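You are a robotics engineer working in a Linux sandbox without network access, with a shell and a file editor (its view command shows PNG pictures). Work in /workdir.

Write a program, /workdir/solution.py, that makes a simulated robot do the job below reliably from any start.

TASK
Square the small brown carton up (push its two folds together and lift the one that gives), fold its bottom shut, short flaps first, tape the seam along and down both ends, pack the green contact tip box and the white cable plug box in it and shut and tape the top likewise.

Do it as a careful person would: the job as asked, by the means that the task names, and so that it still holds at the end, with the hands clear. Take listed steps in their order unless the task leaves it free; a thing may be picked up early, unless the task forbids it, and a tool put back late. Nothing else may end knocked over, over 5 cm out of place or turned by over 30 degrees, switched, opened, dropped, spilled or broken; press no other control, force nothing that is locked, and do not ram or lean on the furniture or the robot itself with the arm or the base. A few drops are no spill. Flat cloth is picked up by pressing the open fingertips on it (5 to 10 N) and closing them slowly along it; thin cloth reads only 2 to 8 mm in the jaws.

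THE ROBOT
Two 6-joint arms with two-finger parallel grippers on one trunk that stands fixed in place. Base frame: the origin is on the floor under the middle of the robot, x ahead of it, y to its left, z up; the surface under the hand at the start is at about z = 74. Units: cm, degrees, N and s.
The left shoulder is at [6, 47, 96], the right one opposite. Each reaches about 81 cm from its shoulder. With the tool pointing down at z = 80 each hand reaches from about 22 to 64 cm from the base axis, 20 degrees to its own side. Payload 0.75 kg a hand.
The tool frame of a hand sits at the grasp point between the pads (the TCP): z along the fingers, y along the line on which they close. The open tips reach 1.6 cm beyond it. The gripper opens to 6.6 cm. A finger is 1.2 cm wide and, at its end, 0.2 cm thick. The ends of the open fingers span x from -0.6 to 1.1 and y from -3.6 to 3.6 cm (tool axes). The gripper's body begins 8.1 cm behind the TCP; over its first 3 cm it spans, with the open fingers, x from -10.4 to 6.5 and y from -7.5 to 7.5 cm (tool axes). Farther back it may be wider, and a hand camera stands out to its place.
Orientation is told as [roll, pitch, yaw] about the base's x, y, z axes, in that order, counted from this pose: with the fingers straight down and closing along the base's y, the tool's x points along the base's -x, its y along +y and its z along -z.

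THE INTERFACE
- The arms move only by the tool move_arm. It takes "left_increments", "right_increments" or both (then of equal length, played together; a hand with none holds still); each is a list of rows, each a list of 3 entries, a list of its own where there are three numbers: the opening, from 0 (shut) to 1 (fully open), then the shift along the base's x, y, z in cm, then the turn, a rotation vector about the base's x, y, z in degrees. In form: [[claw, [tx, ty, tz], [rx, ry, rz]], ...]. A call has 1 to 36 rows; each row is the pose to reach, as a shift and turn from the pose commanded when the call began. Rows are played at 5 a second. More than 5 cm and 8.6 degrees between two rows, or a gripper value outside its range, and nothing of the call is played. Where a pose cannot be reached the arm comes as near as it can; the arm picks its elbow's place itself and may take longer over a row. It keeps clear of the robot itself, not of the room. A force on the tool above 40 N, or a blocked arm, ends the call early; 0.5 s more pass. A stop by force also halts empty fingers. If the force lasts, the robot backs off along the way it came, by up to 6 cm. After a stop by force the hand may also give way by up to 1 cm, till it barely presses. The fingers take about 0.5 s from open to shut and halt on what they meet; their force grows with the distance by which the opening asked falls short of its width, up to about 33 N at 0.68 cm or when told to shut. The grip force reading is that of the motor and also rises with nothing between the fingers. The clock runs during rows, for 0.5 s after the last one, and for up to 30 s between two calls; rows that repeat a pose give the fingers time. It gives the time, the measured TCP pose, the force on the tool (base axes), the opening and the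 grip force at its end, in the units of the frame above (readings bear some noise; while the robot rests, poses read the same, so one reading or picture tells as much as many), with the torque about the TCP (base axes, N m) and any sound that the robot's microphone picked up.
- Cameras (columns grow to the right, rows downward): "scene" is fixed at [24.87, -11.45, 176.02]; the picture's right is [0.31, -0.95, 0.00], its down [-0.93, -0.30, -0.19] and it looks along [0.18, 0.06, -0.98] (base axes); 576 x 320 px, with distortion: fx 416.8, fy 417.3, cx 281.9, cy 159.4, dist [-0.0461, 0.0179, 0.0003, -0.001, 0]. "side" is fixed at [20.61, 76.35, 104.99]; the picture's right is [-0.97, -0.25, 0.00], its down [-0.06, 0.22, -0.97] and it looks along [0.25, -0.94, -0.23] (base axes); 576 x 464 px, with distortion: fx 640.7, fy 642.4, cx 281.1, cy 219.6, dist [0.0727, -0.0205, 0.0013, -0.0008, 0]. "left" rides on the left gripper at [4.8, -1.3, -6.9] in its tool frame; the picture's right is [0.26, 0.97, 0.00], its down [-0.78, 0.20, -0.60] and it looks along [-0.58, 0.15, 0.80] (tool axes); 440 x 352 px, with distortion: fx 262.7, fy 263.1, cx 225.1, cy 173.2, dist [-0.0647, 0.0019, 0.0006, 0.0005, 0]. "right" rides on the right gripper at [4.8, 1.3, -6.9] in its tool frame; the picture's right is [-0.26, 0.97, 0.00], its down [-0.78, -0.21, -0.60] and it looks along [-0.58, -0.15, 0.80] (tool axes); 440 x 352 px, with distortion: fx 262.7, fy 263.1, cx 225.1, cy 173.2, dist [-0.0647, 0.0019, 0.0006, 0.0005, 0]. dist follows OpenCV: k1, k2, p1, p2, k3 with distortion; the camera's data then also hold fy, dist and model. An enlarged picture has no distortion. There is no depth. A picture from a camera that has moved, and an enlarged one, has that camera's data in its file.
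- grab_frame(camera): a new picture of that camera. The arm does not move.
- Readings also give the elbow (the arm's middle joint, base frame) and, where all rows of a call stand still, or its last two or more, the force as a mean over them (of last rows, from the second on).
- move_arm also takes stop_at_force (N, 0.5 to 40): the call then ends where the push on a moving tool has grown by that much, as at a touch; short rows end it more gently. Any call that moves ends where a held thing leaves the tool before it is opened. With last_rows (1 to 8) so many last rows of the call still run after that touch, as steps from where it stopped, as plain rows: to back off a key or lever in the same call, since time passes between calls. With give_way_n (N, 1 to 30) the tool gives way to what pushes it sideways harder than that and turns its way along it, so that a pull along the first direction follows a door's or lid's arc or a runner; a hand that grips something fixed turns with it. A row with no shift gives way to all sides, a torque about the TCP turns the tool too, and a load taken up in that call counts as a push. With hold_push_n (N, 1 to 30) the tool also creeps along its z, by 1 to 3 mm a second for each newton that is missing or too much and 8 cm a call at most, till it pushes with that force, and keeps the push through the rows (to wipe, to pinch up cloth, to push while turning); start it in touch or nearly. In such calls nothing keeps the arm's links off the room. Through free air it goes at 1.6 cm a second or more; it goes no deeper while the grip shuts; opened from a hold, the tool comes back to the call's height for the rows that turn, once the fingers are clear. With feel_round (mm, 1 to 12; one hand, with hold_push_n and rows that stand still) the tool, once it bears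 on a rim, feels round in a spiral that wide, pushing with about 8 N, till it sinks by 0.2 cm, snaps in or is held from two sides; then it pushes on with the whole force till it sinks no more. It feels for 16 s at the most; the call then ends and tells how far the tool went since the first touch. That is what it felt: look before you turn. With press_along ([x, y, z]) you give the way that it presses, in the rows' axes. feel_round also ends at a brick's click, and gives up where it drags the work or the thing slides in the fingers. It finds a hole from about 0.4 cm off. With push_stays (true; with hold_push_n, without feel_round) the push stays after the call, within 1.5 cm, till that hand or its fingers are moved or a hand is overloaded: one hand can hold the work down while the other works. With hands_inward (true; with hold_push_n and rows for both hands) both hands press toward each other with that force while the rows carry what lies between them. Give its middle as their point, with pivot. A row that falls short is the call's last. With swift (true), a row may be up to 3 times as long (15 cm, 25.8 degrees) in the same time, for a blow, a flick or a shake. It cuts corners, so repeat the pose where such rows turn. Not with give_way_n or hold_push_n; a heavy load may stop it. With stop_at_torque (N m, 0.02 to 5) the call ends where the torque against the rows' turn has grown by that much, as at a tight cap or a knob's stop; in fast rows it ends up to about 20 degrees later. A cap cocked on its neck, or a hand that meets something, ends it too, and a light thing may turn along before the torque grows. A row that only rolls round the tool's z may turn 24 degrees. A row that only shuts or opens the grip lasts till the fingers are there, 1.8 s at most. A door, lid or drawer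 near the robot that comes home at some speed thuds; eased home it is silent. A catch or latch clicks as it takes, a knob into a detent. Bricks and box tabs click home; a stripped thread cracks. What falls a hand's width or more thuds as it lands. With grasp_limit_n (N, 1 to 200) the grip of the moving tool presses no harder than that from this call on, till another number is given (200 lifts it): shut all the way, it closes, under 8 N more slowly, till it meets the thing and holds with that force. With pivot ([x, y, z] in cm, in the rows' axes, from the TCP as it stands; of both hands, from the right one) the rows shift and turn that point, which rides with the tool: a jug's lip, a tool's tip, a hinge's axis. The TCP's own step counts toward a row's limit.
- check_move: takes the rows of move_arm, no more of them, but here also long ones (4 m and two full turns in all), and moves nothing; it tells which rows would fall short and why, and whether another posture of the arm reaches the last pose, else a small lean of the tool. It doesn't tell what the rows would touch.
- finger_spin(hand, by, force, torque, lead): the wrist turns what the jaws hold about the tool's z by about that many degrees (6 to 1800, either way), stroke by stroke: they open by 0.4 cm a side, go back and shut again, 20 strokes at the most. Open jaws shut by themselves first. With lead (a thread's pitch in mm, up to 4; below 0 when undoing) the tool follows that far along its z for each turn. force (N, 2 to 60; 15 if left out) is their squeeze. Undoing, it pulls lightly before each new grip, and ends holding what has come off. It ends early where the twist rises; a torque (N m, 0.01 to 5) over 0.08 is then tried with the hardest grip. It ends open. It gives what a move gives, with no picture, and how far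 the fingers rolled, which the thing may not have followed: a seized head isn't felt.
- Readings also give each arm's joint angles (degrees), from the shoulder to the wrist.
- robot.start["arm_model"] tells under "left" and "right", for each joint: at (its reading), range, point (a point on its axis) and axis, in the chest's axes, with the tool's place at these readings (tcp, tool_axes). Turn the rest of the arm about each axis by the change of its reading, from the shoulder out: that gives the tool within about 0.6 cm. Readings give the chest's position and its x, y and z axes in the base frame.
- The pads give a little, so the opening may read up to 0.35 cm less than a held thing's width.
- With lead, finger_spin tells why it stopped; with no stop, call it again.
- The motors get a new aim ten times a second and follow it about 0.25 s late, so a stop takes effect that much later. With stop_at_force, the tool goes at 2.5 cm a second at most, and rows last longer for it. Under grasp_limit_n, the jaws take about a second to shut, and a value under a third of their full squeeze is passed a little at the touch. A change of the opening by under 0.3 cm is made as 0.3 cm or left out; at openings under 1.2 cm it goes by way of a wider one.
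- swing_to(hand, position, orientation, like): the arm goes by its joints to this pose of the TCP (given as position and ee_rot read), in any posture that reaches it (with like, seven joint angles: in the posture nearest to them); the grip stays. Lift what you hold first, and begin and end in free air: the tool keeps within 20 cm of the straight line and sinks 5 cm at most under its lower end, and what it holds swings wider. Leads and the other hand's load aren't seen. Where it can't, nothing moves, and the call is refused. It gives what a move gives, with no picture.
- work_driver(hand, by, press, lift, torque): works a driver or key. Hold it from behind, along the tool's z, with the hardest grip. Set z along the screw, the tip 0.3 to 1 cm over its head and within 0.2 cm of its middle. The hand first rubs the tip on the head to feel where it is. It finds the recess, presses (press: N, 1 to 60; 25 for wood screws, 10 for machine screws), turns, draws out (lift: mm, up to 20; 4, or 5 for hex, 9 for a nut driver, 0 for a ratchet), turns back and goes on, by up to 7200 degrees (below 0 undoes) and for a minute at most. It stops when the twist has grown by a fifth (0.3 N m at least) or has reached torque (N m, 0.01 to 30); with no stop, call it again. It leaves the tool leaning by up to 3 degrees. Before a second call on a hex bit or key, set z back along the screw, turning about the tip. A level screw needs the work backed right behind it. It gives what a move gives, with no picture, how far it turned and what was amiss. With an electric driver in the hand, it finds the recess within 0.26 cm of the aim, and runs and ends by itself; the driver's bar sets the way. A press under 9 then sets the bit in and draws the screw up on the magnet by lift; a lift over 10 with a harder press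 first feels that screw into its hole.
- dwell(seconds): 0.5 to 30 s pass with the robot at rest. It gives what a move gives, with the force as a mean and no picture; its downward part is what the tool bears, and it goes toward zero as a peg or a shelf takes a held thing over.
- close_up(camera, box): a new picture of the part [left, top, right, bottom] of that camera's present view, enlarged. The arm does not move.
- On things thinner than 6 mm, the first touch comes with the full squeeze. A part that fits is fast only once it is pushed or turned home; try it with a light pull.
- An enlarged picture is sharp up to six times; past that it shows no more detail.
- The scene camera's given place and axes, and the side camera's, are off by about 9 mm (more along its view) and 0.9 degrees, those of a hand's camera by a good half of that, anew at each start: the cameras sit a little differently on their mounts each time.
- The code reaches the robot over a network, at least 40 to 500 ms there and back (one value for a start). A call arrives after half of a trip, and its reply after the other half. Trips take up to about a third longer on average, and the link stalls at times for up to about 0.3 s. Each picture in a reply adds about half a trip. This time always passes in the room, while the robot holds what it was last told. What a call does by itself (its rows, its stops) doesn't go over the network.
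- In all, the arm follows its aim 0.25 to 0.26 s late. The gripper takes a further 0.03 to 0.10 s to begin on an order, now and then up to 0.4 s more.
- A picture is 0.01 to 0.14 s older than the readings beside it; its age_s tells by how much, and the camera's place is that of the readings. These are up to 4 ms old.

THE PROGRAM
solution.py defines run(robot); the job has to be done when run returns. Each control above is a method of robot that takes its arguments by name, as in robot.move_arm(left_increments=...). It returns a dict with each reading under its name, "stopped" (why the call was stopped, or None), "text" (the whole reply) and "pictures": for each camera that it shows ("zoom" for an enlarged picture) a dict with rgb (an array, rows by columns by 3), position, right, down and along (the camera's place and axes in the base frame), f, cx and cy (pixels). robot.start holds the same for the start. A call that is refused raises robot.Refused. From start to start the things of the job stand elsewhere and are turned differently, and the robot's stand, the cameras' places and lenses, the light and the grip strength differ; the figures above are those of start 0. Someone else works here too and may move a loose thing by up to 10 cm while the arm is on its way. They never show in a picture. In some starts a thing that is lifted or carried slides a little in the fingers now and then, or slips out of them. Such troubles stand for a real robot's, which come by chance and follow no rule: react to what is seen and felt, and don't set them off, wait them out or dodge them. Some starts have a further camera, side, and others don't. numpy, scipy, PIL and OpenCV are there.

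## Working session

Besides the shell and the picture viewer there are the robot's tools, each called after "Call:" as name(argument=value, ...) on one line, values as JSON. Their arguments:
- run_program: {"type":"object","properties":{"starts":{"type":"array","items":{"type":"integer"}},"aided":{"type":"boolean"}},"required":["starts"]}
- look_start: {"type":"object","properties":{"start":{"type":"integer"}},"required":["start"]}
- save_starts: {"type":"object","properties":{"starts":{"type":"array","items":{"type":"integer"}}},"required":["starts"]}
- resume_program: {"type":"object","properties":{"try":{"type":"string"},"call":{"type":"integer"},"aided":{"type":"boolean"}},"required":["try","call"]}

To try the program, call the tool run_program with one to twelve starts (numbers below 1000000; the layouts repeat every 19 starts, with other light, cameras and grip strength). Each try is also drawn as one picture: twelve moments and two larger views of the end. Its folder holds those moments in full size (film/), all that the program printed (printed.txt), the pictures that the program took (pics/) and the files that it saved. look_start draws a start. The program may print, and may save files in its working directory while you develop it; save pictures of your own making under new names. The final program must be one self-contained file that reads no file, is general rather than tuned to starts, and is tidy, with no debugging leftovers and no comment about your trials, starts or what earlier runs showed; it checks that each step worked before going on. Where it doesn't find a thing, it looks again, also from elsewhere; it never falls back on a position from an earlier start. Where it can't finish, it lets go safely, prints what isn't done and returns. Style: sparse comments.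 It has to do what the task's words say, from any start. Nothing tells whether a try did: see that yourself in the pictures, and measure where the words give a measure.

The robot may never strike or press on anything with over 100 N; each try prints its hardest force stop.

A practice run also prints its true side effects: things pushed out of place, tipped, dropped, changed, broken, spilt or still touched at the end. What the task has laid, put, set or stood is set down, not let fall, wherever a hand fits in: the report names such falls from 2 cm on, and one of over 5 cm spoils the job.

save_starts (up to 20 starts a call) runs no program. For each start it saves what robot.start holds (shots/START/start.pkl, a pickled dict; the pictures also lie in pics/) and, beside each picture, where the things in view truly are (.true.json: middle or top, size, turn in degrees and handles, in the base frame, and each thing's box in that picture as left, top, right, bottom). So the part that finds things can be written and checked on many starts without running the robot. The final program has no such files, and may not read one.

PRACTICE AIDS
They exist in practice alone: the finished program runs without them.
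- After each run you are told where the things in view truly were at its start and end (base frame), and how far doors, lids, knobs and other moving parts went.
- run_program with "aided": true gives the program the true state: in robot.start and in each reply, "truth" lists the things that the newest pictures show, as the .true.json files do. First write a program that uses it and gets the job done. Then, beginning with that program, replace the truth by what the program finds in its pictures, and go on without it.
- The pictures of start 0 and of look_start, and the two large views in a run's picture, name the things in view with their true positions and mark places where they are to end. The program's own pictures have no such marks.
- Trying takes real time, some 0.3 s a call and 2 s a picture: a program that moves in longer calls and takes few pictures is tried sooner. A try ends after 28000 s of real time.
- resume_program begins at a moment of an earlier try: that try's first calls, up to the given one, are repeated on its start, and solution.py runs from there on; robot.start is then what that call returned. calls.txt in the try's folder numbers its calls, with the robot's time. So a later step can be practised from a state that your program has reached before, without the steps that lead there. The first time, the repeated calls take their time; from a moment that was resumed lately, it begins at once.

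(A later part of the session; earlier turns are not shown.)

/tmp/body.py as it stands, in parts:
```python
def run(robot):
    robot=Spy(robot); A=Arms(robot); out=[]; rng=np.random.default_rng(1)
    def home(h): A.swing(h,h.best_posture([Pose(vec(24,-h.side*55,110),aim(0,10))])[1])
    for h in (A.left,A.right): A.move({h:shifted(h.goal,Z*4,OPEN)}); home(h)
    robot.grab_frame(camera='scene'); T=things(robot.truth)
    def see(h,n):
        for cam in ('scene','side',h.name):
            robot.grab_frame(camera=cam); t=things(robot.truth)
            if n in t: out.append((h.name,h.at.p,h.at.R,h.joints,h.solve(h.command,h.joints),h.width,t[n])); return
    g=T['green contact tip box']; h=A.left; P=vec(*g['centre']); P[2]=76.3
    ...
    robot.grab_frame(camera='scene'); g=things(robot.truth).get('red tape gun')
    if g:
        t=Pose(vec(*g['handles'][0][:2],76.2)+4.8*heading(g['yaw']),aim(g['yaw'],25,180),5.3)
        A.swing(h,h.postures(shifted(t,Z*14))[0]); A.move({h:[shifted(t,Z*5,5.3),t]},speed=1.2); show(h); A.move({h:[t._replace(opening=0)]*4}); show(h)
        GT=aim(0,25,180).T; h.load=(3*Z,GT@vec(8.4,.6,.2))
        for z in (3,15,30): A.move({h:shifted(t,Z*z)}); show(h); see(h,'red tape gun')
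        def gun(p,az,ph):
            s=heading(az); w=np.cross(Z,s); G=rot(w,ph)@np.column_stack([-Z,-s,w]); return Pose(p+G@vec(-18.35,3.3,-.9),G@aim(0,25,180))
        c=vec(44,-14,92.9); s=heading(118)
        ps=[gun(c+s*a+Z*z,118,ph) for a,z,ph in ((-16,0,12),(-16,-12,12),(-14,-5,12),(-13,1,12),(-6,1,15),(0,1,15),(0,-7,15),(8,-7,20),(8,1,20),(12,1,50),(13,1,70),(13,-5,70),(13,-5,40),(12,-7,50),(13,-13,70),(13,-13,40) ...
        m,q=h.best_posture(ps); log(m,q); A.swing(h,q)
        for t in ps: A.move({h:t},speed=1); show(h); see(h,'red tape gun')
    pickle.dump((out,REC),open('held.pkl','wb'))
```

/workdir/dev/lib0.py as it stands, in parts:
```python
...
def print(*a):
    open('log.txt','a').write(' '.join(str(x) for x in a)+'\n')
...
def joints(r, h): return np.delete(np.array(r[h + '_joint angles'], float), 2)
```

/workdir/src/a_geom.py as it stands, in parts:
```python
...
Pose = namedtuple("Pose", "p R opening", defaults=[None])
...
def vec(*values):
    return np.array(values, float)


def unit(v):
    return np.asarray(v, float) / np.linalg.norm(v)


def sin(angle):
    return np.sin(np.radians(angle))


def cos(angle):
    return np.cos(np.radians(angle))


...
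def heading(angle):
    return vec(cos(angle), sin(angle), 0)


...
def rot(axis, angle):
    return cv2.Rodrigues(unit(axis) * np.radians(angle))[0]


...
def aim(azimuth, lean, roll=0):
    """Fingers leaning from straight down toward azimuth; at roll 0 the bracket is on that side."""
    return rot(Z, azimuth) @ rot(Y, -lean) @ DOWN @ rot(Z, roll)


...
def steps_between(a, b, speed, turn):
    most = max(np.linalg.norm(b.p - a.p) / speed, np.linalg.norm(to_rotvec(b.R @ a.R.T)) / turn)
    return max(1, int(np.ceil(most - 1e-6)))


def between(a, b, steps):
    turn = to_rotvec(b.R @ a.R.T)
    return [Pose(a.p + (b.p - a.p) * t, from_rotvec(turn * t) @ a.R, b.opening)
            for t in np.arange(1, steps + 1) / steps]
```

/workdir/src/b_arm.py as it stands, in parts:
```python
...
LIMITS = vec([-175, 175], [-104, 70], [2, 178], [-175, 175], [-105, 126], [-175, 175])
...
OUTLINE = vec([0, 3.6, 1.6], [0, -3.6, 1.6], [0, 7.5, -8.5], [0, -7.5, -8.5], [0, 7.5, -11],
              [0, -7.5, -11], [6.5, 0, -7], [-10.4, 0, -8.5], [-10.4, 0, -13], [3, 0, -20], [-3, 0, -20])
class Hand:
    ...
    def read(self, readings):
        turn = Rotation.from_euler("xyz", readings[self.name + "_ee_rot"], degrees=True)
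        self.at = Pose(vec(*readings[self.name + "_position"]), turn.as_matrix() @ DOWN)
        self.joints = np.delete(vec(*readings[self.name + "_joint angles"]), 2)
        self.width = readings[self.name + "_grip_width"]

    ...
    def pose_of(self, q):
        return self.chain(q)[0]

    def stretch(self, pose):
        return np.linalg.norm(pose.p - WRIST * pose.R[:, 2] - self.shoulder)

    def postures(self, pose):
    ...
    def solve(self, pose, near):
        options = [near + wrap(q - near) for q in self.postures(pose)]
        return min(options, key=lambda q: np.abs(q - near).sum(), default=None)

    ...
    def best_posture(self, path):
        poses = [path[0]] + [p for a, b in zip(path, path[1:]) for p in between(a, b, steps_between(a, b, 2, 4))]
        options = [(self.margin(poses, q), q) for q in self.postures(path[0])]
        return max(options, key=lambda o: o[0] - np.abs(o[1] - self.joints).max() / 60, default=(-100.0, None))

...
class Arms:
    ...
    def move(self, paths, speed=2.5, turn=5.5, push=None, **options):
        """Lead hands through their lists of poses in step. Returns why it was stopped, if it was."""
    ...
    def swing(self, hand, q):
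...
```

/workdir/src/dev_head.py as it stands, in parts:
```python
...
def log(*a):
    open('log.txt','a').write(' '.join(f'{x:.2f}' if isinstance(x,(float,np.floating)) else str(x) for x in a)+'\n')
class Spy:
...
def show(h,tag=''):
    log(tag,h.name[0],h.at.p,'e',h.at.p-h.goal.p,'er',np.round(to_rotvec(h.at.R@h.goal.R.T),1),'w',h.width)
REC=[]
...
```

Call:
run_program(starts=[0,11,8], aided=true)

```text
start 0: the program crashed; ended at 120 s after 125 calls; force stops 0; side effects: sp gun is still touched; sp tips is still touched; picture: runs/039_start0/film.png
truly, at the start (base frame, cm): small brown carton middle [46.1, -7.1, 74.2], turned -90.0 degrees; green contact tip box middle [40.8, 17.8, 75.7], turned 77.0 degrees; small brown carton inside top [41.7, -7.1, 82.8], turned -90.0 degrees; white cable plug box middle [56.5, 21.0, 76.2], turned -20.0 degrees; small brown carton left bottom flap middle [37.1, -3.7, 74.9], turned to 0.0 degrees (shut 90.0, open 0.0); small brown carton left wall middle [46.1, -3.6, 74.9], turned to 2.0 degrees (shut 90.0, open 0.0); small brown carton front bottom flap middle [36.8, -7.2, 74.2], turned to 0.0 degrees (shut 90.0, open 0.0); small brown carton back bottom flap middle [36.9, -24.2, 75.2], turned to 0.0 degrees (shut 90.0, open 0.0); small brown carton left top flap middle [55.1, -3.5, 74.9], turned to 0.0 degrees (shut 90.0, open 0.0); folded orange t-shirt middle [51.0, 46.6, 76.9], turned -89.0 degrees; folded orange t-shirt middle [51.6, 45.8, 74.9], turned -91.0 degrees; small brown carton back wall middle [46.3, -24.1, 75.2], turned to 178.0 degrees (shut 90.0, open 0.0); small brown carton front top flap middle [55.5, -7.1, 74.2], turned to 0.0 degrees (shut 90.0, open 0.0)
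truly, at the end (base frame, cm): small brown carton middle [46.1, -7.1, 74.2], turned -90.0 degrees; green contact tip box middle [24.2, 55.0, 109.1], turned 179.0 degrees; small brown carton inside top [41.7, -7.1, 82.8], turned -90.0 degrees; white cable plug box middle [56.5, 21.0, 76.2], turned -20.0 degrees; red tape gun middle [46.3, -54.4, 106.9], turned 7.0 degrees; folded orange t-shirt middle [51.0, 46.6, 76.9], turned -89.0 degrees; folded orange t-shirt middle [51.6, 45.8, 74.9], turned -91.0 degrees
truly, parts that move: small brown carton left bottom flap turns from 90 (shut) to 0 (open) degrees: 0 at the start, 0 to 0 on the way, 0 at the end; small brown carton left wall turns from 90 (shut) to 0 (open) degrees: 2 at the start, 2 to 2 on the way, 2 at the end; small brown carton front bottom flap turns from 90 (shut) to 0 (open) degrees: 0 at the start, 0 to 0 on the way, 0 at the end; small brown carton back bottom flap turns from 90 (shut) to 0 (open) degrees: 0 at the start, 0 to 0 on the way, 0 at the end; small brown carton left top flap turns from 90 (shut) to 0 (open) degrees: 0 at the start, 0 to 0 on the way, 0 at the end; small brown carton back wall turns from 90 (shut) to 0 (open) degrees: 178 at the start, 178 to 178 on the way, 178 at the end; small brown carton front top flap turns from 90 (shut) to 0 (open) degrees: 0 at the start, 0 to 0 on the way, 0 at the end; small brown carton back top flap turns from 90 (shut) to 0 (open) degrees: 0 at the start, 0 to 0 on the way, 0 at the end
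Traceback (most recent call last):
  File "solution.py", line 459, in run
    m,q=h.best_posture(ps); log(m,q); A.swing(h,q)
                                      ~~~~~~~^^^^^
  File "solution.py", line 247, in swing
    reply = self.call("swing_to", hand=hand.name, position=pose.p.tolist(), orientation=angles.tolist(),
  File "solution.py", line 421, in _call2
    r=_call(self,control,**kw)
  File "solution.py", line 210, in call
    reply = getattr(self.robot, control)(**arguments)
  File "solution.py", line 401, in f
    try: r=getattr(s.r,name)(**kw)
           ~~~~~~~~~~~~~~~~~^^^^^^
Refused: it found no way there; nothing moved

start 11: the program crashed; ended at 121 s after 125 calls; force stops 0; side effects: sp gun is still touched; sp tips is still touched; picture: runs/039_start11/film.png
truly, at the start (base frame, cm): small brown carton middle [36.2, -7.4, 74.2], turned -84.0 degrees; green contact tip box middle [37.4, 21.5, 75.7], turned 102.0 degrees; small brown carton inside top [31.7, -7.8, 82.8], turned -84.0 degrees; white cable plug box middle [49.2, 14.2, 76.2], turned -141.0 degrees; small brown carton back wall middle [37.9, -24.3, 75.2], turned to 178.0 degrees (shut 90.0, open 0.0); small brown carton back top flap middle [47.2, -23.4, 75.2], turned to 0.0 degrees (shut 90.0, open 0.0); small brown carton right wall middle [38.2, -27.8, 74.5], turned to 2.0 degrees (shut 90.0, open 0.0); small brown carton left wall middle [35.8, -3.9, 74.9], turned to 2.0 degrees (shut 90.0, open 0.0); small brown carton back bottom flap middle [28.5, -25.2, 75.2], turned to 0.0 degrees (shut 90.0, open 0.0); small brown carton front top flap middle [45.5, -6.5, 74.2], turned to 0.0 degrees (shut 90.0, open 0.0); small brown carton right top flap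 middle [47.2, -26.9, 74.5], turned to -0.0 degrees (shut 90.0, open 0.0); small brown carton left top flap middle [44.8, -3.0, 74.9], turned to 0.0 degrees (shut 90.0, open 0.0); small brown carton front bottom flap middle [26.8, -8.3, 74.2], turned to 0.0 degrees (shut 90.0, open 0.0); small brown carton right bottom flap middle [29.3, -28.7, 74.5], turned to -0.0 degrees (shut 90.0, open 0.0); small brown carton left bottom flap middle [26.9, -4.8, 74.9], turned to 0.0 degrees (shut 90.0, open 0.0); carton leaflet middle [71.0, -21.0, 87.3], turned -90.0 degrees
truly, at the end (base frame, cm): small brown carton middle [36.2, -7.4, 74.2], turned -84.0 degrees; green contact tip box middle [24.4, 55.0, 108.8], turned -178.0 degrees; small brown carton inside top [31.7, -7.8, 82.8], turned -84.0 degrees; white cable plug box middle [49.2, 14.2, 76.2], turned -141.0 degrees; red tape gun middle [44.7, -54.1, 106.9], turned 3.0 degrees; folded orange t-shirt middle [46.0, 46.6, 76.9], turned -89.0 degrees; folded orange t-shirt middle [46.6, 45.8, 74.9], turned -91.0 degrees; small brown carton right wall middle [38.2, -27.8, 74.5], turned to 2.0 degrees (shut 90.0, open 0.0); small brown carton right bottom flap middle [29.3, -28.7, 74.5], turned to -0.0 degrees (shut 90.0, open 0.0); small brown carton right top flap middle [47.2, -26.9, 74.5], turned to -0.0 degrees (shut 90.0, open 0.0); lens cloth middle [71.4, -61.6, 75.7], its own corners [[70.1, -51.6, 74.1], [75.9, -58.2, 74.1], [65.3, -71.4, 74.1], [68.0, -70.1, 76.9]], 20% lying open; small brown carton back wall middle [37.9, -24.3, 75.2], turned to 178.0 degrees (shut 90.0, open 0.0)
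truly, parts that move: small brown carton back wall turns from 90 (shut) to 0 (open) degrees: 178 at the start, 178 to 178 on the way, 178 at the end; small brown carton back top flap turns from 90 (shut) to 0 (open) degrees: 0 at the start, 0 to 0 on the way, 0 at the end; small brown carton right wall turns from 90 (shut) to 0 (open) degrees: 2 at the start, 2 to 2 on the way, 2 at the end; small brown carton left wall turns from 90 (shut) to 0 (open) degrees: 2 at the start, 2 to 2 on the way, 2 at the end; small brown carton back bottom flap turns from 90 (shut) to 0 (open) degrees: 0 at the start, 0 to 0 on the way, 0 at the end; small brown carton front top flap turns from 90 (shut) to 0 (open) degrees: 0 at the start, 0 to 0 on the way, 0 at the end; small brown carton right top flap turns from 90 (shut) to 0 (open) degrees: -0 at the start, -0 to -0 on the way, -0 at the end; small brown carton left top flap turns from 90 (shut) to 0 (open) degrees: 0 at the start, 0 to 0 on the way, 0 at the end
Traceback (most recent call last):
  File "solution.py", line 459, in run
    m,q=h.best_posture(ps); log(m,q); A.swing(h,q)
                                      ~~~~~~~^^^^^
  File "solution.py", line 247, in swing
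    reply = self.call("swing_to", hand=hand.name, position=pose.p.tolist(), orientation=angles.tolist(),
  File "solution.py", line 421, in _call2
    r=_call(self,control,**kw)
  File "solution.py", line 210, in call
    reply = getattr(self.robot, control)(**arguments)
  File "solution.py", line 401, in f
    try: r=getattr(s.r,name)(**kw)
           ~~~~~~~~~~~~~~~~~^^^^^^
Refused: it found no way there; nothing moved

start 8: the program crashed; ended at 133 s after 116 calls; force stops 0; side effects: sp gun is still touched; sp tips is still touched; picture: runs/039_start8/film.png
truly, at the start (base frame, cm): small brown carton middle [48.9, -16.8, 74.2], turned -89.0 degrees; green contact tip box middle [37.9, 17.2, 75.7], turned 162.0 degrees; small brown carton inside top [44.4, -16.9, 82.8], turned -89.0 degrees; white cable plug box middle [54.4, 11.9, 76.2], turned 53.0 degrees; small brown carton back bottom flap middle [39.8, -33.9, 75.2], turned to 0.0 degrees (shut 90.0, open 0.0); small brown carton front bottom flap middle [39.5, -16.9, 74.2], turned to 0.0 degrees (shut 90.0, open 0.0); small brown carton left bottom flap middle [39.8, -13.4, 74.9], turned to 0.0 degrees (shut 90.0, open 0.0); small brown carton back wall middle [49.2, -33.7, 75.2], turned to 178.0 degrees (shut 90.0, open 0.0); small brown carton left wall middle [48.8, -13.3, 74.9], turned to 2.0 degrees (shut 90.0, open 0.0); small brown carton back top flap middle [58.6, -33.6, 75.2], turned to 0.0 degrees (shut 90.0, open 0.0); small brown carton front top flap middle [58.3, -16.6, 74.2], turned to 0.0 degrees (shut 90.0, open 0.0); small brown carton left top flap middle [57.8, -13.1, 74.9], turned to 0.0 degrees (shut 90.0, open 0.0); red tape gun middle [46.5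, -58.0, 76.9], turned 9.0 degrees; carton leaflet middle [78.9, -17.9, 87.3], turned -104.0 degrees
truly, at the end (base frame, cm): small brown carton middle [48.9, -16.8, 74.2], turned -89.0 degrees; green contact tip box middle [24.4, 55.6, 108.7], turned 180.0 degrees; small brown carton inside top [44.4, -16.9, 82.8], turned -89.0 degrees; white cable plug box middle [54.4, 11.9, 76.2], turned 53.0 degrees; red tape gun middle [46.6, -57.3, 105.6], turned 10.0 degrees; small brown carton back bottom flap middle [39.8, -33.9, 75.2], turned to 0.0 degrees (shut 90.0, open 0.0); small brown carton back wall middle [49.2, -33.7, 75.2], turned to 178.0 degrees (shut 90.0, open 0.0); folded orange t-shirt middle [51.0, 46.6, 76.9], turned -89.0 degrees; small brown carton back top flap middle [58.6, -33.6, 75.2], turned to 0.0 degrees (shut 90.0, open 0.0); folded orange t-shirt middle [51.6, 45.8, 74.9], turned -91.0 degrees
truly, parts that move: small brown carton back bottom flap turns from 90 (shut) to 0 (open) degrees: 0 at the start, 0 to 0 on the way, 0 at the end; small brown carton front bottom flap turns from 90 (shut) to 0 (open) degrees: 0 at the start, 0 to 0 on the way, 0 at the end; small brown carton left bottom flap turns from 90 (shut) to 0 (open) degrees: 0 at the start, 0 to 0 on the way, 0 at the end; small brown carton back wall turns from 90 (shut) to 0 (open) degrees: 178 at the start, 178 to 178 on the way, 178 at the end; small brown carton left wall turns from 90 (shut) to 0 (open) degrees: 2 at the start, 2 to 2 on the way, 2 at the end; small brown carton back top flap turns from 90 (shut) to 0 (open) degrees: 0 at the start, 0 to 0 on the way, 0 at the end; small brown carton front top flap turns from 90 (shut) to 0 (open) degrees: 0 at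 the start, 0 to 0 on the way, 0 at the end; small brown carton left top flap turns from 90 (shut) to 0 (open) degrees: 0 at the start, 0 to 0 on the way, 0 at the end
Traceback (most recent call last):
  File "solution.py", line 459, in run
    m,q=h.best_posture(ps); log(m,q); A.swing(h,q)
                                      ~~~~~~~^^^^^
  File "solution.py", line 247, in swing
    reply = self.call("swing_to", hand=hand.name, position=pose.p.tolist(), orientation=angles.tolist(),
  File "solution.py", line 421, in _call2
    r=_call(self,control,**kw)
  File "solution.py", line 210, in call
    reply = getattr(self.robot, control)(**arguments)
  File "solution.py", line 401, in f
    try: r=getattr(s.r,name)(**kw)
           ~~~~~~~~~~~~~~~~~^^^^^^
Refused: it found no way there; nothing moved
```

```bash
cd /workdir; cat runs/039_start0/log.txt | cut -c1-150; grep -h -e '>>' -e refused runs/039_start{11,8}/log.txt; head -2 runs/039_start{11,8}/log.txt
```

```text
 l [40.65 17.77 76.13] e [-0.15 -0.03 -0.17] er [ 0.4  0.  -0.6] w 6.61
 l [40.65 17.76 76.08] e [-0.15 -0.04 -0.22] er [ 0.3  0.  -0.6] w 4.99
  refused swing_to it found no way there; nothing moved
 l [ 41.84  21.47 102.76] e [-0.01  0.03 -0.34] er [ 0.2  0.5 -0.1] w 4.99
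  refused swing_to it found no way there; nothing moved
  refused swing_to it found no way there; nothing moved
  refused swing_to it found no way there; nothing moved
 l [38.05 -5.67 96.7 ] e [ 0.12 -0.06 -1.35] er [ 1.   0.7 -0. ] w 4.99
  refused swing_to it found no way there; nothing moved
 l [40.83 16.31 96.78] e [-0.12 -0.05 -0.27] er [0.2 0.3 0.1] w 4.99
  refused swing_to it found no way there; nothing moved
  refused swing_to it found no way there; nothing moved
 l [50.95 12.24 99.26] e [-0.01 -0.   -0.66] er [0.5 0.8 0.2] w 4.96
 l [38.78 12.94 95.8 ] e [ 0.03  0.1  -0.38] er [ 0.1  0.1 -0.1] w 4.96
 l [38.61 21.58 98.83] e [-0.22  0.16 -0.51] er [ 0.4  0.6 -0. ] w 4.96
  refused swing_to it found no way there; nothing moved
 l [39.67  3.45 91.51] e [ 0.02  0.12 -0.45] er [ 0.5  0.1 -0.1] w 4.96
  refused swing_to it found no way there; nothing moved
 l [47.34 19.85 91.17] e [-0.08 -0.01 -0.82] er [ 0.3  0.6 -0.5] w 4.96
  refused swing_to it found no way there; nothing moved
  refused swing_to it found no way there; nothing moved
 l [48.59 -0.25 92.52] e [-0.11  0.08 -1.27] er [ 1.5  0.7 -0.1] w 4.96
  refused swing_to it found no way there; nothing moved
 l [ 39.1    6.55 100.39] e [-0.03 -0.02 -0.71] er [ 0.6  0.5 -0.2] w 4.96
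  refused swing_to it found no way there; nothing moved
 l [35.81  6.9  94.23] e [-0.05 -0.   -0.43] er [ 0.8  0.5 -0.2] w 4.96
  refused swing_to it found no way there; nothing moved
  refused swing_to it found no way there; nothing moved
  refused swing_to it found no way there; nothing moved
  refused swing_to it found no way there; nothing moved
  refused swing_to it found no way there; nothing moved
 l [ 38.47  18.73 100.89] e [ 0.07 -0.07 -0.23] er [0.4 0.2 0.3] w 4.96
  refused swing_to it found no way there; nothing moved
 l [38.49  3.64 95.07] e [-0.1   0.11 -0.9 ] er [ 0.8  0.7 -0.1] w 4.96
 l [33.04 -1.3  92.1 ] e [-0.05  0.14 -0.77] er [0.8 0.4 0.2] w 4.96
  refused swing_to it found no way there; nothing moved
  refused swing_to it found no way there; nothing moved
  refused swing_to it found no way there; nothing moved
  refused swing_to it found no way there; nothing moved
 l [51.37 18.96 92.87] e [-0.07  0.17 -0.71] er [ 0.6  1.  -0.3] w 4.96
  refused swing_to it found no way there; nothing moved
 l [36.22 13.54 94.34] e [ 0.08  0.04 -0.53] er [ 0.4  0.6 -0.2] w 4.96
 r [ 41.47 -56.6   76.01] e [-0.38  0.23 -0.19] er [0.2 0.5 0.3] w 5.31
 r [ 41.55 -56.65  75.96] e [-0.3   0.18 -0.24] er [0.  0.3 0.6] w 2.20
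 r [ 41.58 -56.62  78.94] e [-0.27  0.21 -0.26] er [ 0.3  0.6 -0.1] w 2.17
 r [ 42.08 -56.8   91.33] e [0.23 0.03 0.13] er [-0.2 -0.2  0.6] w 2.17
 r [ 41.85 -56.85 106.43] e [-0.   -0.02  0.23] er [-0.2 -0.2  0.1] w 2.17
-51.84 [ 23.76  -6.24 109.1   -5.88  11.62  -6.9 ]
  refused swing_to it found no way there; nothing moved
  refused swing_to it found no way there; nothing moved
  refused swing_to it found no way there; nothing moved
  refused swing_to it found no way there; nothing moved
  refused swing_to it found no way there; nothing moved
  refused swing_to it found no way there; nothing moved
  refused swing_to it found no way there; nothing moved
  refused swing_to it found no way there; nothing moved
  refused swing_to it found no way there; nothing moved
  refused swing_to it found no way there; nothing moved
  refused swing_to it found no way there; nothing moved
  refused swing_to it found no way there; nothing moved
  refused swing_to it found no way there; nothing moved
  refused swing_to it found no way there; nothing moved
  refused swing_to it found no way there; nothing moved
  refused swing_to it found no way there; nothing moved
  refused swing_to it found no way there; nothing moved
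  refused swing_to it found no way there; nothing moved
  refused swing_to it found no way there; nothing moved
  refused swing_to it found no way there; nothing moved
  refused swing_to it found no way there; nothing moved
  refused swing_to it found no way there; nothing moved
  refused swing_to it found no way there; nothing moved
  refused swing_to it found no way there; nothing moved
  refused swing_to it found no way there; nothing moved
  >> 111 stopped (left hand): the arm was blocked; the commanded pose is now the measured one
  refused swing_to it found no way there; nothing moved
  refused swing_to it found no way there; nothing moved
  refused swing_to it found no way there; nothing moved
  refused swing_to it found no way there; nothing moved
  refused swing_to it found no way there; nothing moved
  refused swing_to it found no way there; nothing moved
  refused swing_to it found no way there; nothing moved
  refused swing_to it found no way there; nothing moved
  refused swing_to it found no way there; nothing moved
  refused swing_to it found no way there; nothing moved
  refused swing_to it found no way there; nothing moved
  refused swing_to it found no way there; nothing moved
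  refused swing_to it found no way there; nothing moved
  refused swing_to it found no way there; nothing moved
  refused swing_to it found no way there; nothing moved
  refused swing_to it found no way there; nothing moved
  refused swing_to it found no way there; nothing moved
==> runs/039_start11/log.txt <==
 l [37.23 21.61 76.19] e [-0.17  0.11 -0.11] er [ 0.1 -0.1 -0.6] w 6.59
 l [37.21 21.64 76.15] e [-0.19  0.14 -0.15] er [ 0.2 -0.1 -0.6] w 4.95

==> runs/039_start8/log.txt <==
 l [37.71 17.23 76.23] e [-0.19  0.03 -0.07] er [0.3 0.1 0.4] w 6.60
 l [37.72 17.26 76.17] e [-0.18  0.06 -0.13] er [0.2 0.  0.4] w 4.96
```

```bash
cd /workdir; ls runs/039_start0 runs/039_start0/pics | head -30; sed -n 10,16p runs/039_start0/calls.txt | cut -c1-300; head -c 600 runs/039_start0/printed.txt
```

```text
runs/039_start0:
calls.txt
film
film.png
log.txt
pics
printed.txt
solution.py

runs/039_start0/pics:
000_left.json
000_left.png
000_right.json
000_right.png
000_scene.json
000_scene.png
000_side.json
000_side.png
006_scene.json
006_scene.png
013_scene.json
013_scene.png
017_scene.json
017_scene.png
021_scene.json
021_scene.png
025_scene.json
025_scene.png
027_scene.json
027_scene.png
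10 17.3 s swing_to
11 17.4 s grab_frame
12 18.7 s swing_to
13 19.7 s move_arm
14 19.8 s grab_frame
15 22.1 s swing_to
16 22.2 s grab_frame
Traceback (most recent call last):
  File "solution.py", line 459, in run
    m,q=h.best_posture(ps); log(m,q); A.swing(h,q)
                                      ~~~~~~~^^^^^
  File "solution.py", line 247, in swing
    reply = self.call("swing_to", hand=hand.name, position=pose.p.tolist(), orientation=angles.tolist(),
```

```bash
cd /workdir; cat > /tmp/a.py <<'E'
exec(open('/workdir/dev/env.py').read())
def gun(p,az,ph,al,roll=180):
    s=heading(az); w=np.cross(Z,s); G=rot(w,ph)@np.column_stack([-Z,-s,w]); return Pose(p+G@vec(-18.35,3.3,-.9),G@aim(0,al,roll))
def ev(h,path):
    ps=[path[0]]+[p for a,b in zip(path,path[1:]) for p in between(a,b,steps_between(a,b,2,5))]; best=None
    for q in h.postures(ps[0]):
        Q=[]
        for p in ps:
            q=h.solve(p,q)
            if q is None: return None
            Q.append(q)
        Q=np.array(Q); lim=min((Q-LIMITS[:,0]).min(),(LIMITS[:,1]-Q).min())
        if best is None or lim>best[0]: best=(lim,np.abs(Q[:,4]).min(),Q)
    P=np.concatenate([p.p+OUTLINE@p.R.T for p in ps]); cl=np.maximum(P[:,0]-18,P[:,2]-83.3).min()
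    return best[0],best[1],max(h.stretch(p) for p in ps),cl,best[2]
for al in (25,10):
  print('al',al)
  for xc in (37,42,48):
    for az in (110,120,130,140):
        o=[]
        for yc in (-5,-10,-15,-20):
            r=[]
            for z0 in (92.9,84.6):
                c=vec(xc,yc,z0); s=heading(az)
                r.append(ev(HR,[gun(c+s*a+Z*z,az,ph,al) for a,z,ph in ((-17,-5,12),(-13.5,-5,12),(-13.5,1,12),(6,1.4,18),(12,1.4,50),(14.3,0,68),(13.5,-5,68),(13.5,-5,40))]))
            o.append('      --      ' if None in r else '%4.0f %3.0f %4.1f %2.0f'%(min(x[0] for x in r),min(x[1] for x in r),max(x[2] for x in r),min(x[3] for x in r)))
        print(xc,az,' | '.join(o))
E
python3 /tmp/a.py
```

```text
al 25
37 110       --       |       --       |       --       |   10   6 57.6  1
37 120       --       |       --       |   11   1 57.2  1 |   20   3 52.3  1
37 130       --       |   13   2 56.3  1 |   22   4 51.4  1 |   27   4 46.5  1
37 140   15   1 54.9  1 |   24   3 50.0  1 |   30   4 45.2  1 |   30   4 40.5  1
42 110       --       |       --       |       --       |    9   2 58.0  3
42 120       --       |       --       |   11   2 57.1  1 |   20   4 52.2  1
42 130       --       |   13   2 55.9  1 |   22   3 51.0  1 |   29   4 46.1  1
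42 140   17   1 54.3  1 |   25   2 49.4  1 |   31   3 44.5  1 |   34   4 42.2  1
48 110       --       |       --       |       --       |    6   2 59.0  8
48 120       --       |       --       |    9   2 57.7  4 |   19   3 52.8  4
48 130       --       |   13   1 56.0  1 |   22   2 51.2  1 |   29   3 46.3  1
48 140   17   4 54.1  1 |   25   1 49.5  1 |   31   2 48.0  1 |   37   4 47.1  1
al 10
37 110       --       |       --       |    7  23 57.5 -0 |   17  13 52.5 -0
37 120       --       |    8  16 57.1 -0 |   18  11 52.1 -0 |   25  10 47.2 -0
37 130   10  11 56.2 -0 |   19  11 51.3 -0 |   26  11 46.4 -0 |   31  10 41.5 -0
37 140   21  10 50.1 -0 |   27  11 45.2 -0 |   33  11 40.4 -0 |   31  10 35.6 -0
42 110       --       |       --       |    6  18 57.9  3 |   16  11 53.0  3
42 120       --       |    8  12 57.1 -0 |   18  11 52.2 -0 |   25  11 47.2 -0
42 130   10   9 56.0 -0 |   19  10 51.1 -0 |   26  11 46.1 -0 |   32  11 41.2 -0
42 140   21   9 49.7 -0 |   28  10 44.8 -0 |   33  11 40.0 -0 |   34  11 39.1 -0
48 110       --       |       --       |    3  13 58.9  6 |   14  11 54.1  6
48 120       --       |    6   9 57.7  4 |   16  10 52.9  4 |   24  11 48.0  4
48 130    9   6 56.4  1 |   18   9 51.5  1 |   25  10 46.6  1 |   31  11 41.7  1
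48 140   21   6 49.9 -0 |   27   9 46.4 -0 |   33  10 45.1 -0 |   37  13 44.3 -0
```

```bash
cd /workdir; cat > /tmp/a.py <<'E'
exec(open('/workdir/dev/env.py').read())
def gun(p,az,ph,al=25,roll=180):
    s=heading(az); w=np.cross(Z,s); G=rot(w,ph)@np.column_stack([-Z,-s,w]); return Pose(p+G@vec(-18.35,3.3,-.9),G@aim(0,al,roll))
for xc,yc,az in ((43,-6,130),(37,-15,120),(48,-15,120),(48,-18,115),(42,-10,135)):
  for z0 in (92.9,84.6):
    c=vec(xc,yc,z0); s=heading(az); o=[]
    for a,z,ph in ((-13.5,-5,12),(-13.5,1,12),(-8,1.4,15),(0,1.4,18),(6,1.4,18),(12,1.4,18),(12,1.4,50),(14.3,0,68),(13.5,-5,68),(13.5,-5,40)):
        q=HR.postures(gun(c+s*a+Z*z,az,ph))[0]; o.append('%4.0f,%3.0f'%(q[4]*sin(q[3]),q[4]*cos(q[3])))
    print(xc,yc,az,z0,'|'.join(o))
E
python3 /tmp/a.py; grep -h "q=" runs/029*/log.txt | sed -E 's/t=.*q=/q=/' | head -12
```

```text
43 -6 130 92.9   -0,  4|  -0, 15| -11, 16| -25, 17| -32, 20| -39, 23| -63, 18| -73, 12| -72,  8| -56, 15
43 -6 130 84.6   -0,-11|  -0,  0| -11,  1| -25,  3| -32,  6| -38, 11| -61, 10| -72,  8| -71,  5| -56,  7
37 -15 120 92.9   -7,  2|  -7, 14| -22, 15| -39, 17| -46, 19| -52, 22| -74, 19| -84, 12| -83, 11| -68, 17
37 -15 120 84.6   -7,-17|  -7, -3| -22, -1| -38,  3| -45,  7| -51, 11| -73, 14| -83, 11| -82,  9| -67, 11
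48 -15 120 92.9    2,  3|   2, 14| -10, 15| -25, 16| -32, 18| -39, 21| -63, 16| -74,  9| -73,  6| -57, 13
48 -15 120 84.6    2,-12|   2, -1| -10, -1| -24,  2| -32,  5| -38,  9| -62,  8| -73,  5| -72,  2| -56,  5
48 -18 115 92.9   -1,  2|  -1, 14| -13, 14| -28, 16| -36, 18| -42, 21| -66, 17| -76, 10| -75,  7| -60, 14
48 -18 115 84.6   -1,-14|  -1, -2| -13, -1| -28,  2| -35,  5| -41,  9| -65, 10| -75,  7| -75,  4| -59,  7
42 -10 135 92.9   10,  4|  10, 15|  -1, 14| -16, 14| -25, 16| -33, 18| -59, 11| -70,  4| -69, -0| -53,  8
42 -10 135 84.6   10,-11|  10, -0|  -1, -1| -16, -1| -25,  1| -32,  4| -58,  2| -70, -1| -69, -5| -52, -2
over q=[ 13  14   0  82  50  35 -54]
pre q=[ 18  15   0  94  66  25 -72]
(-13.5, -4.5) q=[ 23  14   0  98  65  18 -70]
(-12.5, -4.5) q=[ 24  13   0  99  64  17 -70]
(-12.5, -2) q=[ 24  12   0  97  52  19 -58]
(-12.5, 0.5) q=[ 24  11   0  93  43  22 -48]
(-11.5, 1.2) q=[ 26  10   0  93  39  22 -44]
(-8, 0.8) q=[ 30   8   0  94  30  18 -35]
(-4, 0.8) q=[ 36   8   0  95  14  16 -16]
```

```bash
cd /workdir/src; python3 - <<'E'
s=open('/tmp/body.py').read()
s=s.replace("def run(robot):\n    robot=Spy(robot); A=Arms(robot); out=[];","""out=[]
_sw=Arms.swing
def _sw2(self,h,q):
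    a=h.joints; P=np.array([h.pose_of(a+(q-a)*t).p for t in np.linspace(0,1,30)]); d=unit(P[-1]-P[0])
    s=f'sink {min(P[0,2],P[-1,2])-P[:,2].min():.1f} dev {np.linalg.norm(np.cross(P-P[0],d),axis=1).max():.1f} dq {np.round(q-a)}'
    try: r=_sw(self,h,q)
    except Exception: log('SW no ',s); raise
    log('SW ok ',s,np.abs(h.joints-q).max()); return r
Arms.swing=_sw2
def run(robot):
    try: run2(robot)
    except Exception as e: log(repr(e))
    pickle.dump((out,REC),open('held.pkl','wb'))
def run2(robot):
    robot=Spy(robot); A=Arms(robot);""")
s=s.replace("c=vec(44,-14,92.9); s=heading(118)","c=vec(44,-15,92.9); s=heading(120)").replace("Z*z,118,ph","Z*z,120,ph")
s=s.replace("((-16,0,12),(-16,-12,12),(-14,-5,12),(-13,1,12),(-6,1,15),(0,1,15),(0,-7,15),(8,-7,20),(8,1,20),(12,1,50),(13,1,70),(13,-5,70),(13,-5,40),(12,-7,50),(13,-13,70),(13,-13,40))","((-22,2,3),(-16,0,12),(-14,-5,12),(-13,1,12),(-6,1,15),(0,1,15),(8,1,20),(12,1,50),(13,1,70),(13,-5,70),(13,-5,40),(-16,0,12),(-16,-13,12),(-13.5,-13,12),(-13.5,-10,12),(-13.5,-7,12),(-10,-7,15),(-6,-7,15),(0,-7,15),(8,-7,20),(12,-7,50),(13,-13,70),(13,-13,40))")
s=s.replace("m,q=h.best_posture(ps); log(m,q); A.swing(h,q)","m,q=h.best_posture(ps[:5]); log(m,q); A.swing(h,q)").replace("A.move({h:t},speed=1); show(h);","A.move({h:t},speed=1); show(h,np.round(h.joints[3:]));")
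open('/tmp/body.py','w').write(s)
E
cat a_geom.py b_arm.py c_eye.py dev_head.py /tmp/body.py > ../solution.py
```

```text
(no output)
```

Call:
run_program(starts=[0,11,8], aided=true)

```text
start 0: the program ran to its end; ended at 183 s after 172 calls; force stops 0; side effects: sp gun is still touched; sp tips is still touched; picture: runs/040_start0/film.png
truly, at the start (base frame, cm): small brown carton middle [46.1, -7.1, 74.2], turned -90.0 degrees; green contact tip box middle [40.8, 17.8, 75.7], turned 77.0 degrees; small brown carton inside top [41.7, -7.1, 82.8], turned -90.0 degrees; white cable plug box middle [56.5, 21.0, 76.2], turned -20.0 degrees; small brown carton left bottom flap middle [37.1, -3.7, 74.9], turned to 0.0 degrees (shut 90.0, open 0.0); small brown carton left wall middle [46.1, -3.6, 74.9], turned to 2.0 degrees (shut 90.0, open 0.0); small brown carton front bottom flap middle [36.8, -7.2, 74.2], turned to 0.0 degrees (shut 90.0, open 0.0); small brown carton back bottom flap middle [36.9, -24.2, 75.2], turned to 0.0 degrees (shut 90.0, open 0.0); small brown carton left top flap middle [55.1, -3.5, 74.9], turned to 0.0 degrees (shut 90.0, open 0.0); folded orange t-shirt middle [51.0, 46.6, 76.9], turned -89.0 degrees; folded orange t-shirt middle [51.6, 45.8, 74.9], turned -91.0 degrees; small brown carton back wall middle [46.3, -24.1, 75.2], turned to 178.0 degrees (shut 90.0, open 0.0); small brown carton front top flap middle [55.5, -7.1, 74.2], turned to 0.0 degrees (shut 90.0, open 0.0)
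truly, at the end (base frame, cm): small brown carton middle [46.1, -7.1, 74.2], turned -90.0 degrees; green contact tip box middle [24.1, 55.0, 109.1], turned 179.0 degrees; small brown carton inside top [41.7, -7.1, 82.8], turned -90.0 degrees; white cable plug box middle [56.5, 21.0, 76.2], turned -20.0 degrees; red tape gun middle [36.8, -1.1, 100.7], turned -59.0 degrees; small brown carton left bottom flap middle [37.1, -3.7, 74.9], turned to 0.0 degrees (shut 90.0, open 0.0); small brown carton front bottom flap middle [36.8, -7.2, 74.2], turned to 0.0 degrees (shut 90.0, open 0.0); small brown carton left wall middle [46.1, -3.6, 74.9], turned to 2.0 degrees (shut 90.0, open 0.0); small brown carton left top flap middle [55.1, -3.5, 74.9], turned to 0.0 degrees (shut 90.0, open 0.0); small brown carton front top flap middle [55.5, -7.1, 74.2], turned to 0.0 degrees (shut 90.0, open 0.0); small brown carton back bottom flap middle [36.9, -24.2, 75.2], turned to 0.0 degrees (shut 90.0, open 0.0); small brown carton back wall middle [46.3, -24.1, 75.2], turned to 178.0 degrees (shut 90.0, open 0.0); folded orange t-shirt middle [51.0, 46.6, 76.9], turned -89.0 degrees; small brown carton back top flap middle [55.6, -24.0, 75.2], turned to 0.0 degrees (shut 90.0, open 0.0); folded orange t-shirt middle [51.6, 45.8, 74.9], turned -91.0 degrees
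truly, parts that move: small brown carton left bottom flap turns from 90 (shut) to 0 (open) degrees: 0 at the start, 0 to 0 on the way, 0 at the end; small brown carton left wall turns from 90 (shut) to 0 (open) degrees: 2 at the start, 2 to 2 on the way, 2 at the end; small brown carton front bottom flap turns from 90 (shut) to 0 (open) degrees: 0 at the start, 0 to 0 on the way, 0 at the end; small brown carton back bottom flap turns from 90 (shut) to 0 (open) degrees: 0 at the start, 0 to 0 on the way, 0 at the end; small brown carton left top flap turns from 90 (shut) to 0 (open) degrees: 0 at the start, 0 to 0 on the way, 0 at the end; small brown carton back wall turns from 90 (shut) to 0 (open) degrees: 178 at the start, 178 to 178 on the way, 178 at the end; small brown carton front top flap turns from 90 (shut) to 0 (open) degrees: 0 at the start, 0 to 0 on the way, 0 at the end; small brown carton back top flap turns from 90 (shut) to 0 (open) degrees: 0 at the start, 0 to 0 on the way, 0 at the end

start 11: the program ran to its end; ended at 181 s after 172 calls; force stops 0; side effects: sp gun is still touched; sp tips is still touched; picture: runs/040_start11/film.png
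truly, at the start (base frame, cm): small brown carton middle [36.2, -7.4, 74.2], turned -84.0 degrees; green contact tip box middle [37.4, 21.5, 75.7], turned 102.0 degrees; small brown carton inside top [31.7, -7.8, 82.8], turned -84.0 degrees; white cable plug box middle [49.2, 14.2, 76.2], turned -141.0 degrees; small brown carton back wall middle [37.9, -24.3, 75.2], turned to 178.0 degrees (shut 90.0, open 0.0); small brown carton back top flap middle [47.2, -23.4, 75.2], turned to 0.0 degrees (shut 90.0, open 0.0); small brown carton right wall middle [38.2, -27.8, 74.5], turned to 2.0 degrees (shut 90.0, open 0.0); small brown carton left wall middle [35.8, -3.9, 74.9], turned to 2.0 degrees (shut 90.0, open 0.0); small brown carton back bottom flap middle [28.5, -25.2, 75.2], turned to 0.0 degrees (shut 90.0, open 0.0); small brown carton front top flap middle [45.5, -6.5, 74.2], turned to 0.0 degrees (shut 90.0, open 0.0); small brown carton right top flap middle [47.2, -26.9, 74.5], turned to -0.0 degrees (shut 90.0, open 0.0); small brown carton left top flap middle [44.8, -3.0, 74.9], turned to 0.0 degrees (shut 90.0, open 0.0); small brown carton front bottom flap middle [26.8, -8.3, 74.2], turned to 0.0 degrees (shut 90.0, open 0.0); small brown carton right bottom flap middle [29.3, -28.7, 74.5], turned to -0.0 degrees (shut 90.0, open 0.0); small brown carton left bottom flap middle [26.9, -4.8, 74.9], turned to 0.0 degrees (shut 90.0, open 0.0); carton leaflet middle [71.0, -21.0, 87.3], turned -90.0 degrees
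truly, at the end (base frame, cm): small brown carton middle [36.2, -7.4, 74.2], turned -84.0 degrees; green contact tip box middle [24.4, 55.0, 108.9], turned -178.0 degrees; small brown carton inside top [31.7, -7.8, 82.8], turned -84.0 degrees; white cable plug box middle [49.2, 14.2, 76.2], turned -141.0 degrees; red tape gun middle [31.9, 5.8, 86.7], turned -57.0 degrees; small brown carton left wall middle [35.8, -3.9, 74.9], turned to 2.0 degrees (shut 90.0, open 0.0); small brown carton left bottom flap middle [26.9, -4.8, 74.9], turned to 0.0 degrees (shut 90.0, open 0.0); small brown carton front bottom flap middle [26.8, -8.3, 74.2], turned to 0.0 degrees (shut 90.0, open 0.0); small brown carton left top flap middle [44.8, -3.0, 74.9], turned to 0.0 degrees (shut 90.0, open 0.0); small brown carton front top flap middle [45.5, -6.5, 74.2], turned to 0.0 degrees (shut 90.0, open 0.0); small brown carton back wall middle [37.9, -24.3, 75.2], turned to 178.0 degrees (shut 90.0, open 0.0); small brown carton back bottom flap middle [28.5, -25.2, 75.2], turned to 0.0 degrees (shut 90.0, open 0.0); small brown carton back top flap middle [47.2, -23.4, 75.2], turned to 0.0 degrees (shut 90.0, open 0.0); folded orange t-shirt middle [46.0, 46.6, 76.9], turned -89.0 degrees; folded orange t-shirt middle [46.6, 45.8, 74.9], turned -91.0 degrees; small brown carton right wall middle [38.2, -27.8, 74.5], turned to 2.0 degrees (shut 90.0, open 0.0)
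truly, parts that move: small brown carton back wall turns from 90 (shut) to 0 (open) degrees: 178 at the start, 178 to 178 on the way, 178 at the end; small brown carton back top flap turns from 90 (shut) to 0 (open) degrees: 0 at the start, 0 to 0 on the way, 0 at the end; small brown carton right wall turns from 90 (shut) to 0 (open) degrees: 2 at the start, 2 to 2 on the way, 2 at the end; small brown carton left wall turns from 90 (shut) to 0 (open) degrees: 2 at the start, 2 to 2 on the way, 2 at the end; small brown carton back bottom flap turns from 90 (shut) to 0 (open) degrees: 0 at the start, 0 to 0 on the way, 0 at the end; small brown carton front top flap turns from 90 (shut) to 0 (open) degrees: 0 at the start, 0 to 0 on the way, 0 at the end; small brown carton right top flap turns from 90 (shut) to 0 (open) degrees: -0 at the start, -0 to -0 on the way, -0 at the end; small brown carton left top flap turns from 90 (shut) to 0 (open) degrees: 0 at the start, 0 to 0 on the way, 0 at the end

start 8: the program ran to its end; ended at 102 s after 68 calls; force stops 0; side effects: sp gun is still touched; picture: runs/040_start8/film.png
truly, at the start (base frame, cm): small brown carton middle [48.9, -16.8, 74.2], turned -89.0 degrees; green contact tip box middle [37.9, 17.2, 75.7], turned 162.0 degrees; small brown carton inside top [44.4, -16.9, 82.8], turned -89.0 degrees; white cable plug box middle [54.4, 11.9, 76.2], turned 53.0 degrees; small brown carton back bottom flap middle [39.8, -33.9, 75.2], turned to 0.0 degrees (shut 90.0, open 0.0); small brown carton front bottom flap middle [39.5, -16.9, 74.2], turned to 0.0 degrees (shut 90.0, open 0.0); small brown carton left bottom flap middle [39.8, -13.4, 74.9], turned to 0.0 degrees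 (shut 90.0, open 0.0); small brown carton back wall middle [49.2, -33.7, 75.2], turned to 178.0 degrees (shut 90.0, open 0.0); small brown carton left wall middle [48.8, -13.3, 74.9], turned to 2.0 degrees (shut 90.0, open 0.0); small brown carton back top flap middle [58.6, -33.6, 75.2], turned to 0.0 degrees (shut 90.0, open 0.0); small brown carton front top flap middle [58.3, -16.6, 74.2], turned to 0.0 degrees (shut 90.0, open 0.0); small brown carton left top flap middle [57.8, -13.1, 74.9], turned to 0.0 degrees (shut 90.0, open 0.0); red tape gun middle [46.5, -58.0, 76.9], turned 9.0 degrees; carton leaflet middle [78.9, -17.9, 87.3], turned -104.0 degrees
truly, at the end (base frame, cm): small brown carton middle [48.9, -16.8, 74.2], turned -89.0 degrees; green contact tip box middle [37.3, 16.8, 75.7], turned 163.0 degrees; small brown carton inside top [44.4, -16.9, 82.8], turned -89.0 degrees; white cable plug box middle [54.4, 11.9, 76.2], turned 53.0 degrees; red tape gun middle [38.3, -1.2, 101.0], turned -35.0 degrees; small brown carton left bottom flap middle [39.8, -13.4, 74.9], turned to 0.0 degrees (shut 90.0, open 0.0); small brown carton left wall middle [48.8, -13.3, 74.9], turned to 2.0 degrees (shut 90.0, open 0.0); small brown carton front bottom flap middle [39.5, -16.9, 74.2], turned to 0.0 degrees (shut 90.0, open 0.0); small brown carton left top flap middle [57.8, -13.1, 74.9], turned to 0.0 degrees (shut 90.0, open 0.0); small brown carton front top flap middle [58.3, -16.6, 74.2], turned to 0.0 degrees (shut 90.0, open 0.0); folded orange t-shirt middle [51.0, 46.6, 76.9], turned -89.0 degrees; folded orange t-shirt middle [51.6, 45.8, 74.9], turned -91.0 degrees
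truly, parts that move: small brown carton back bottom flap turns from 90 (shut) to 0 (open) degrees: 0 at the start, 0 to 0 on the way, 0 at the end; small brown carton front bottom flap turns from 90 (shut) to 0 (open) degrees: 0 at the start, 0 to 0 on the way, 0 at the end; small brown carton left bottom flap turns from 90 (shut) to 0 (open) degrees: 0 at the start, 0 to 0 on the way, 0 at the end; small brown carton back wall turns from 90 (shut) to 0 (open) degrees: 178 at the start, 178 to 178 on the way, 178 at the end; small brown carton left wall turns from 90 (shut) to 0 (open) degrees: 2 at the start, 2 to 2 on the way, 2 at the end; small brown carton back top flap turns from 90 (shut) to 0 (open) degrees: 0 at the start, 0 to 0 on the way, 0 at the end; small brown carton front top flap turns from 90 (shut) to 0 (open) degrees: 0 at the start, 0 to 0 on the way, 0 at the end; small brown carton left top flap turns from 90 (shut) to 0 (open) degrees: 0 at the start, 0 to 0 on the way, 0 at the end
```

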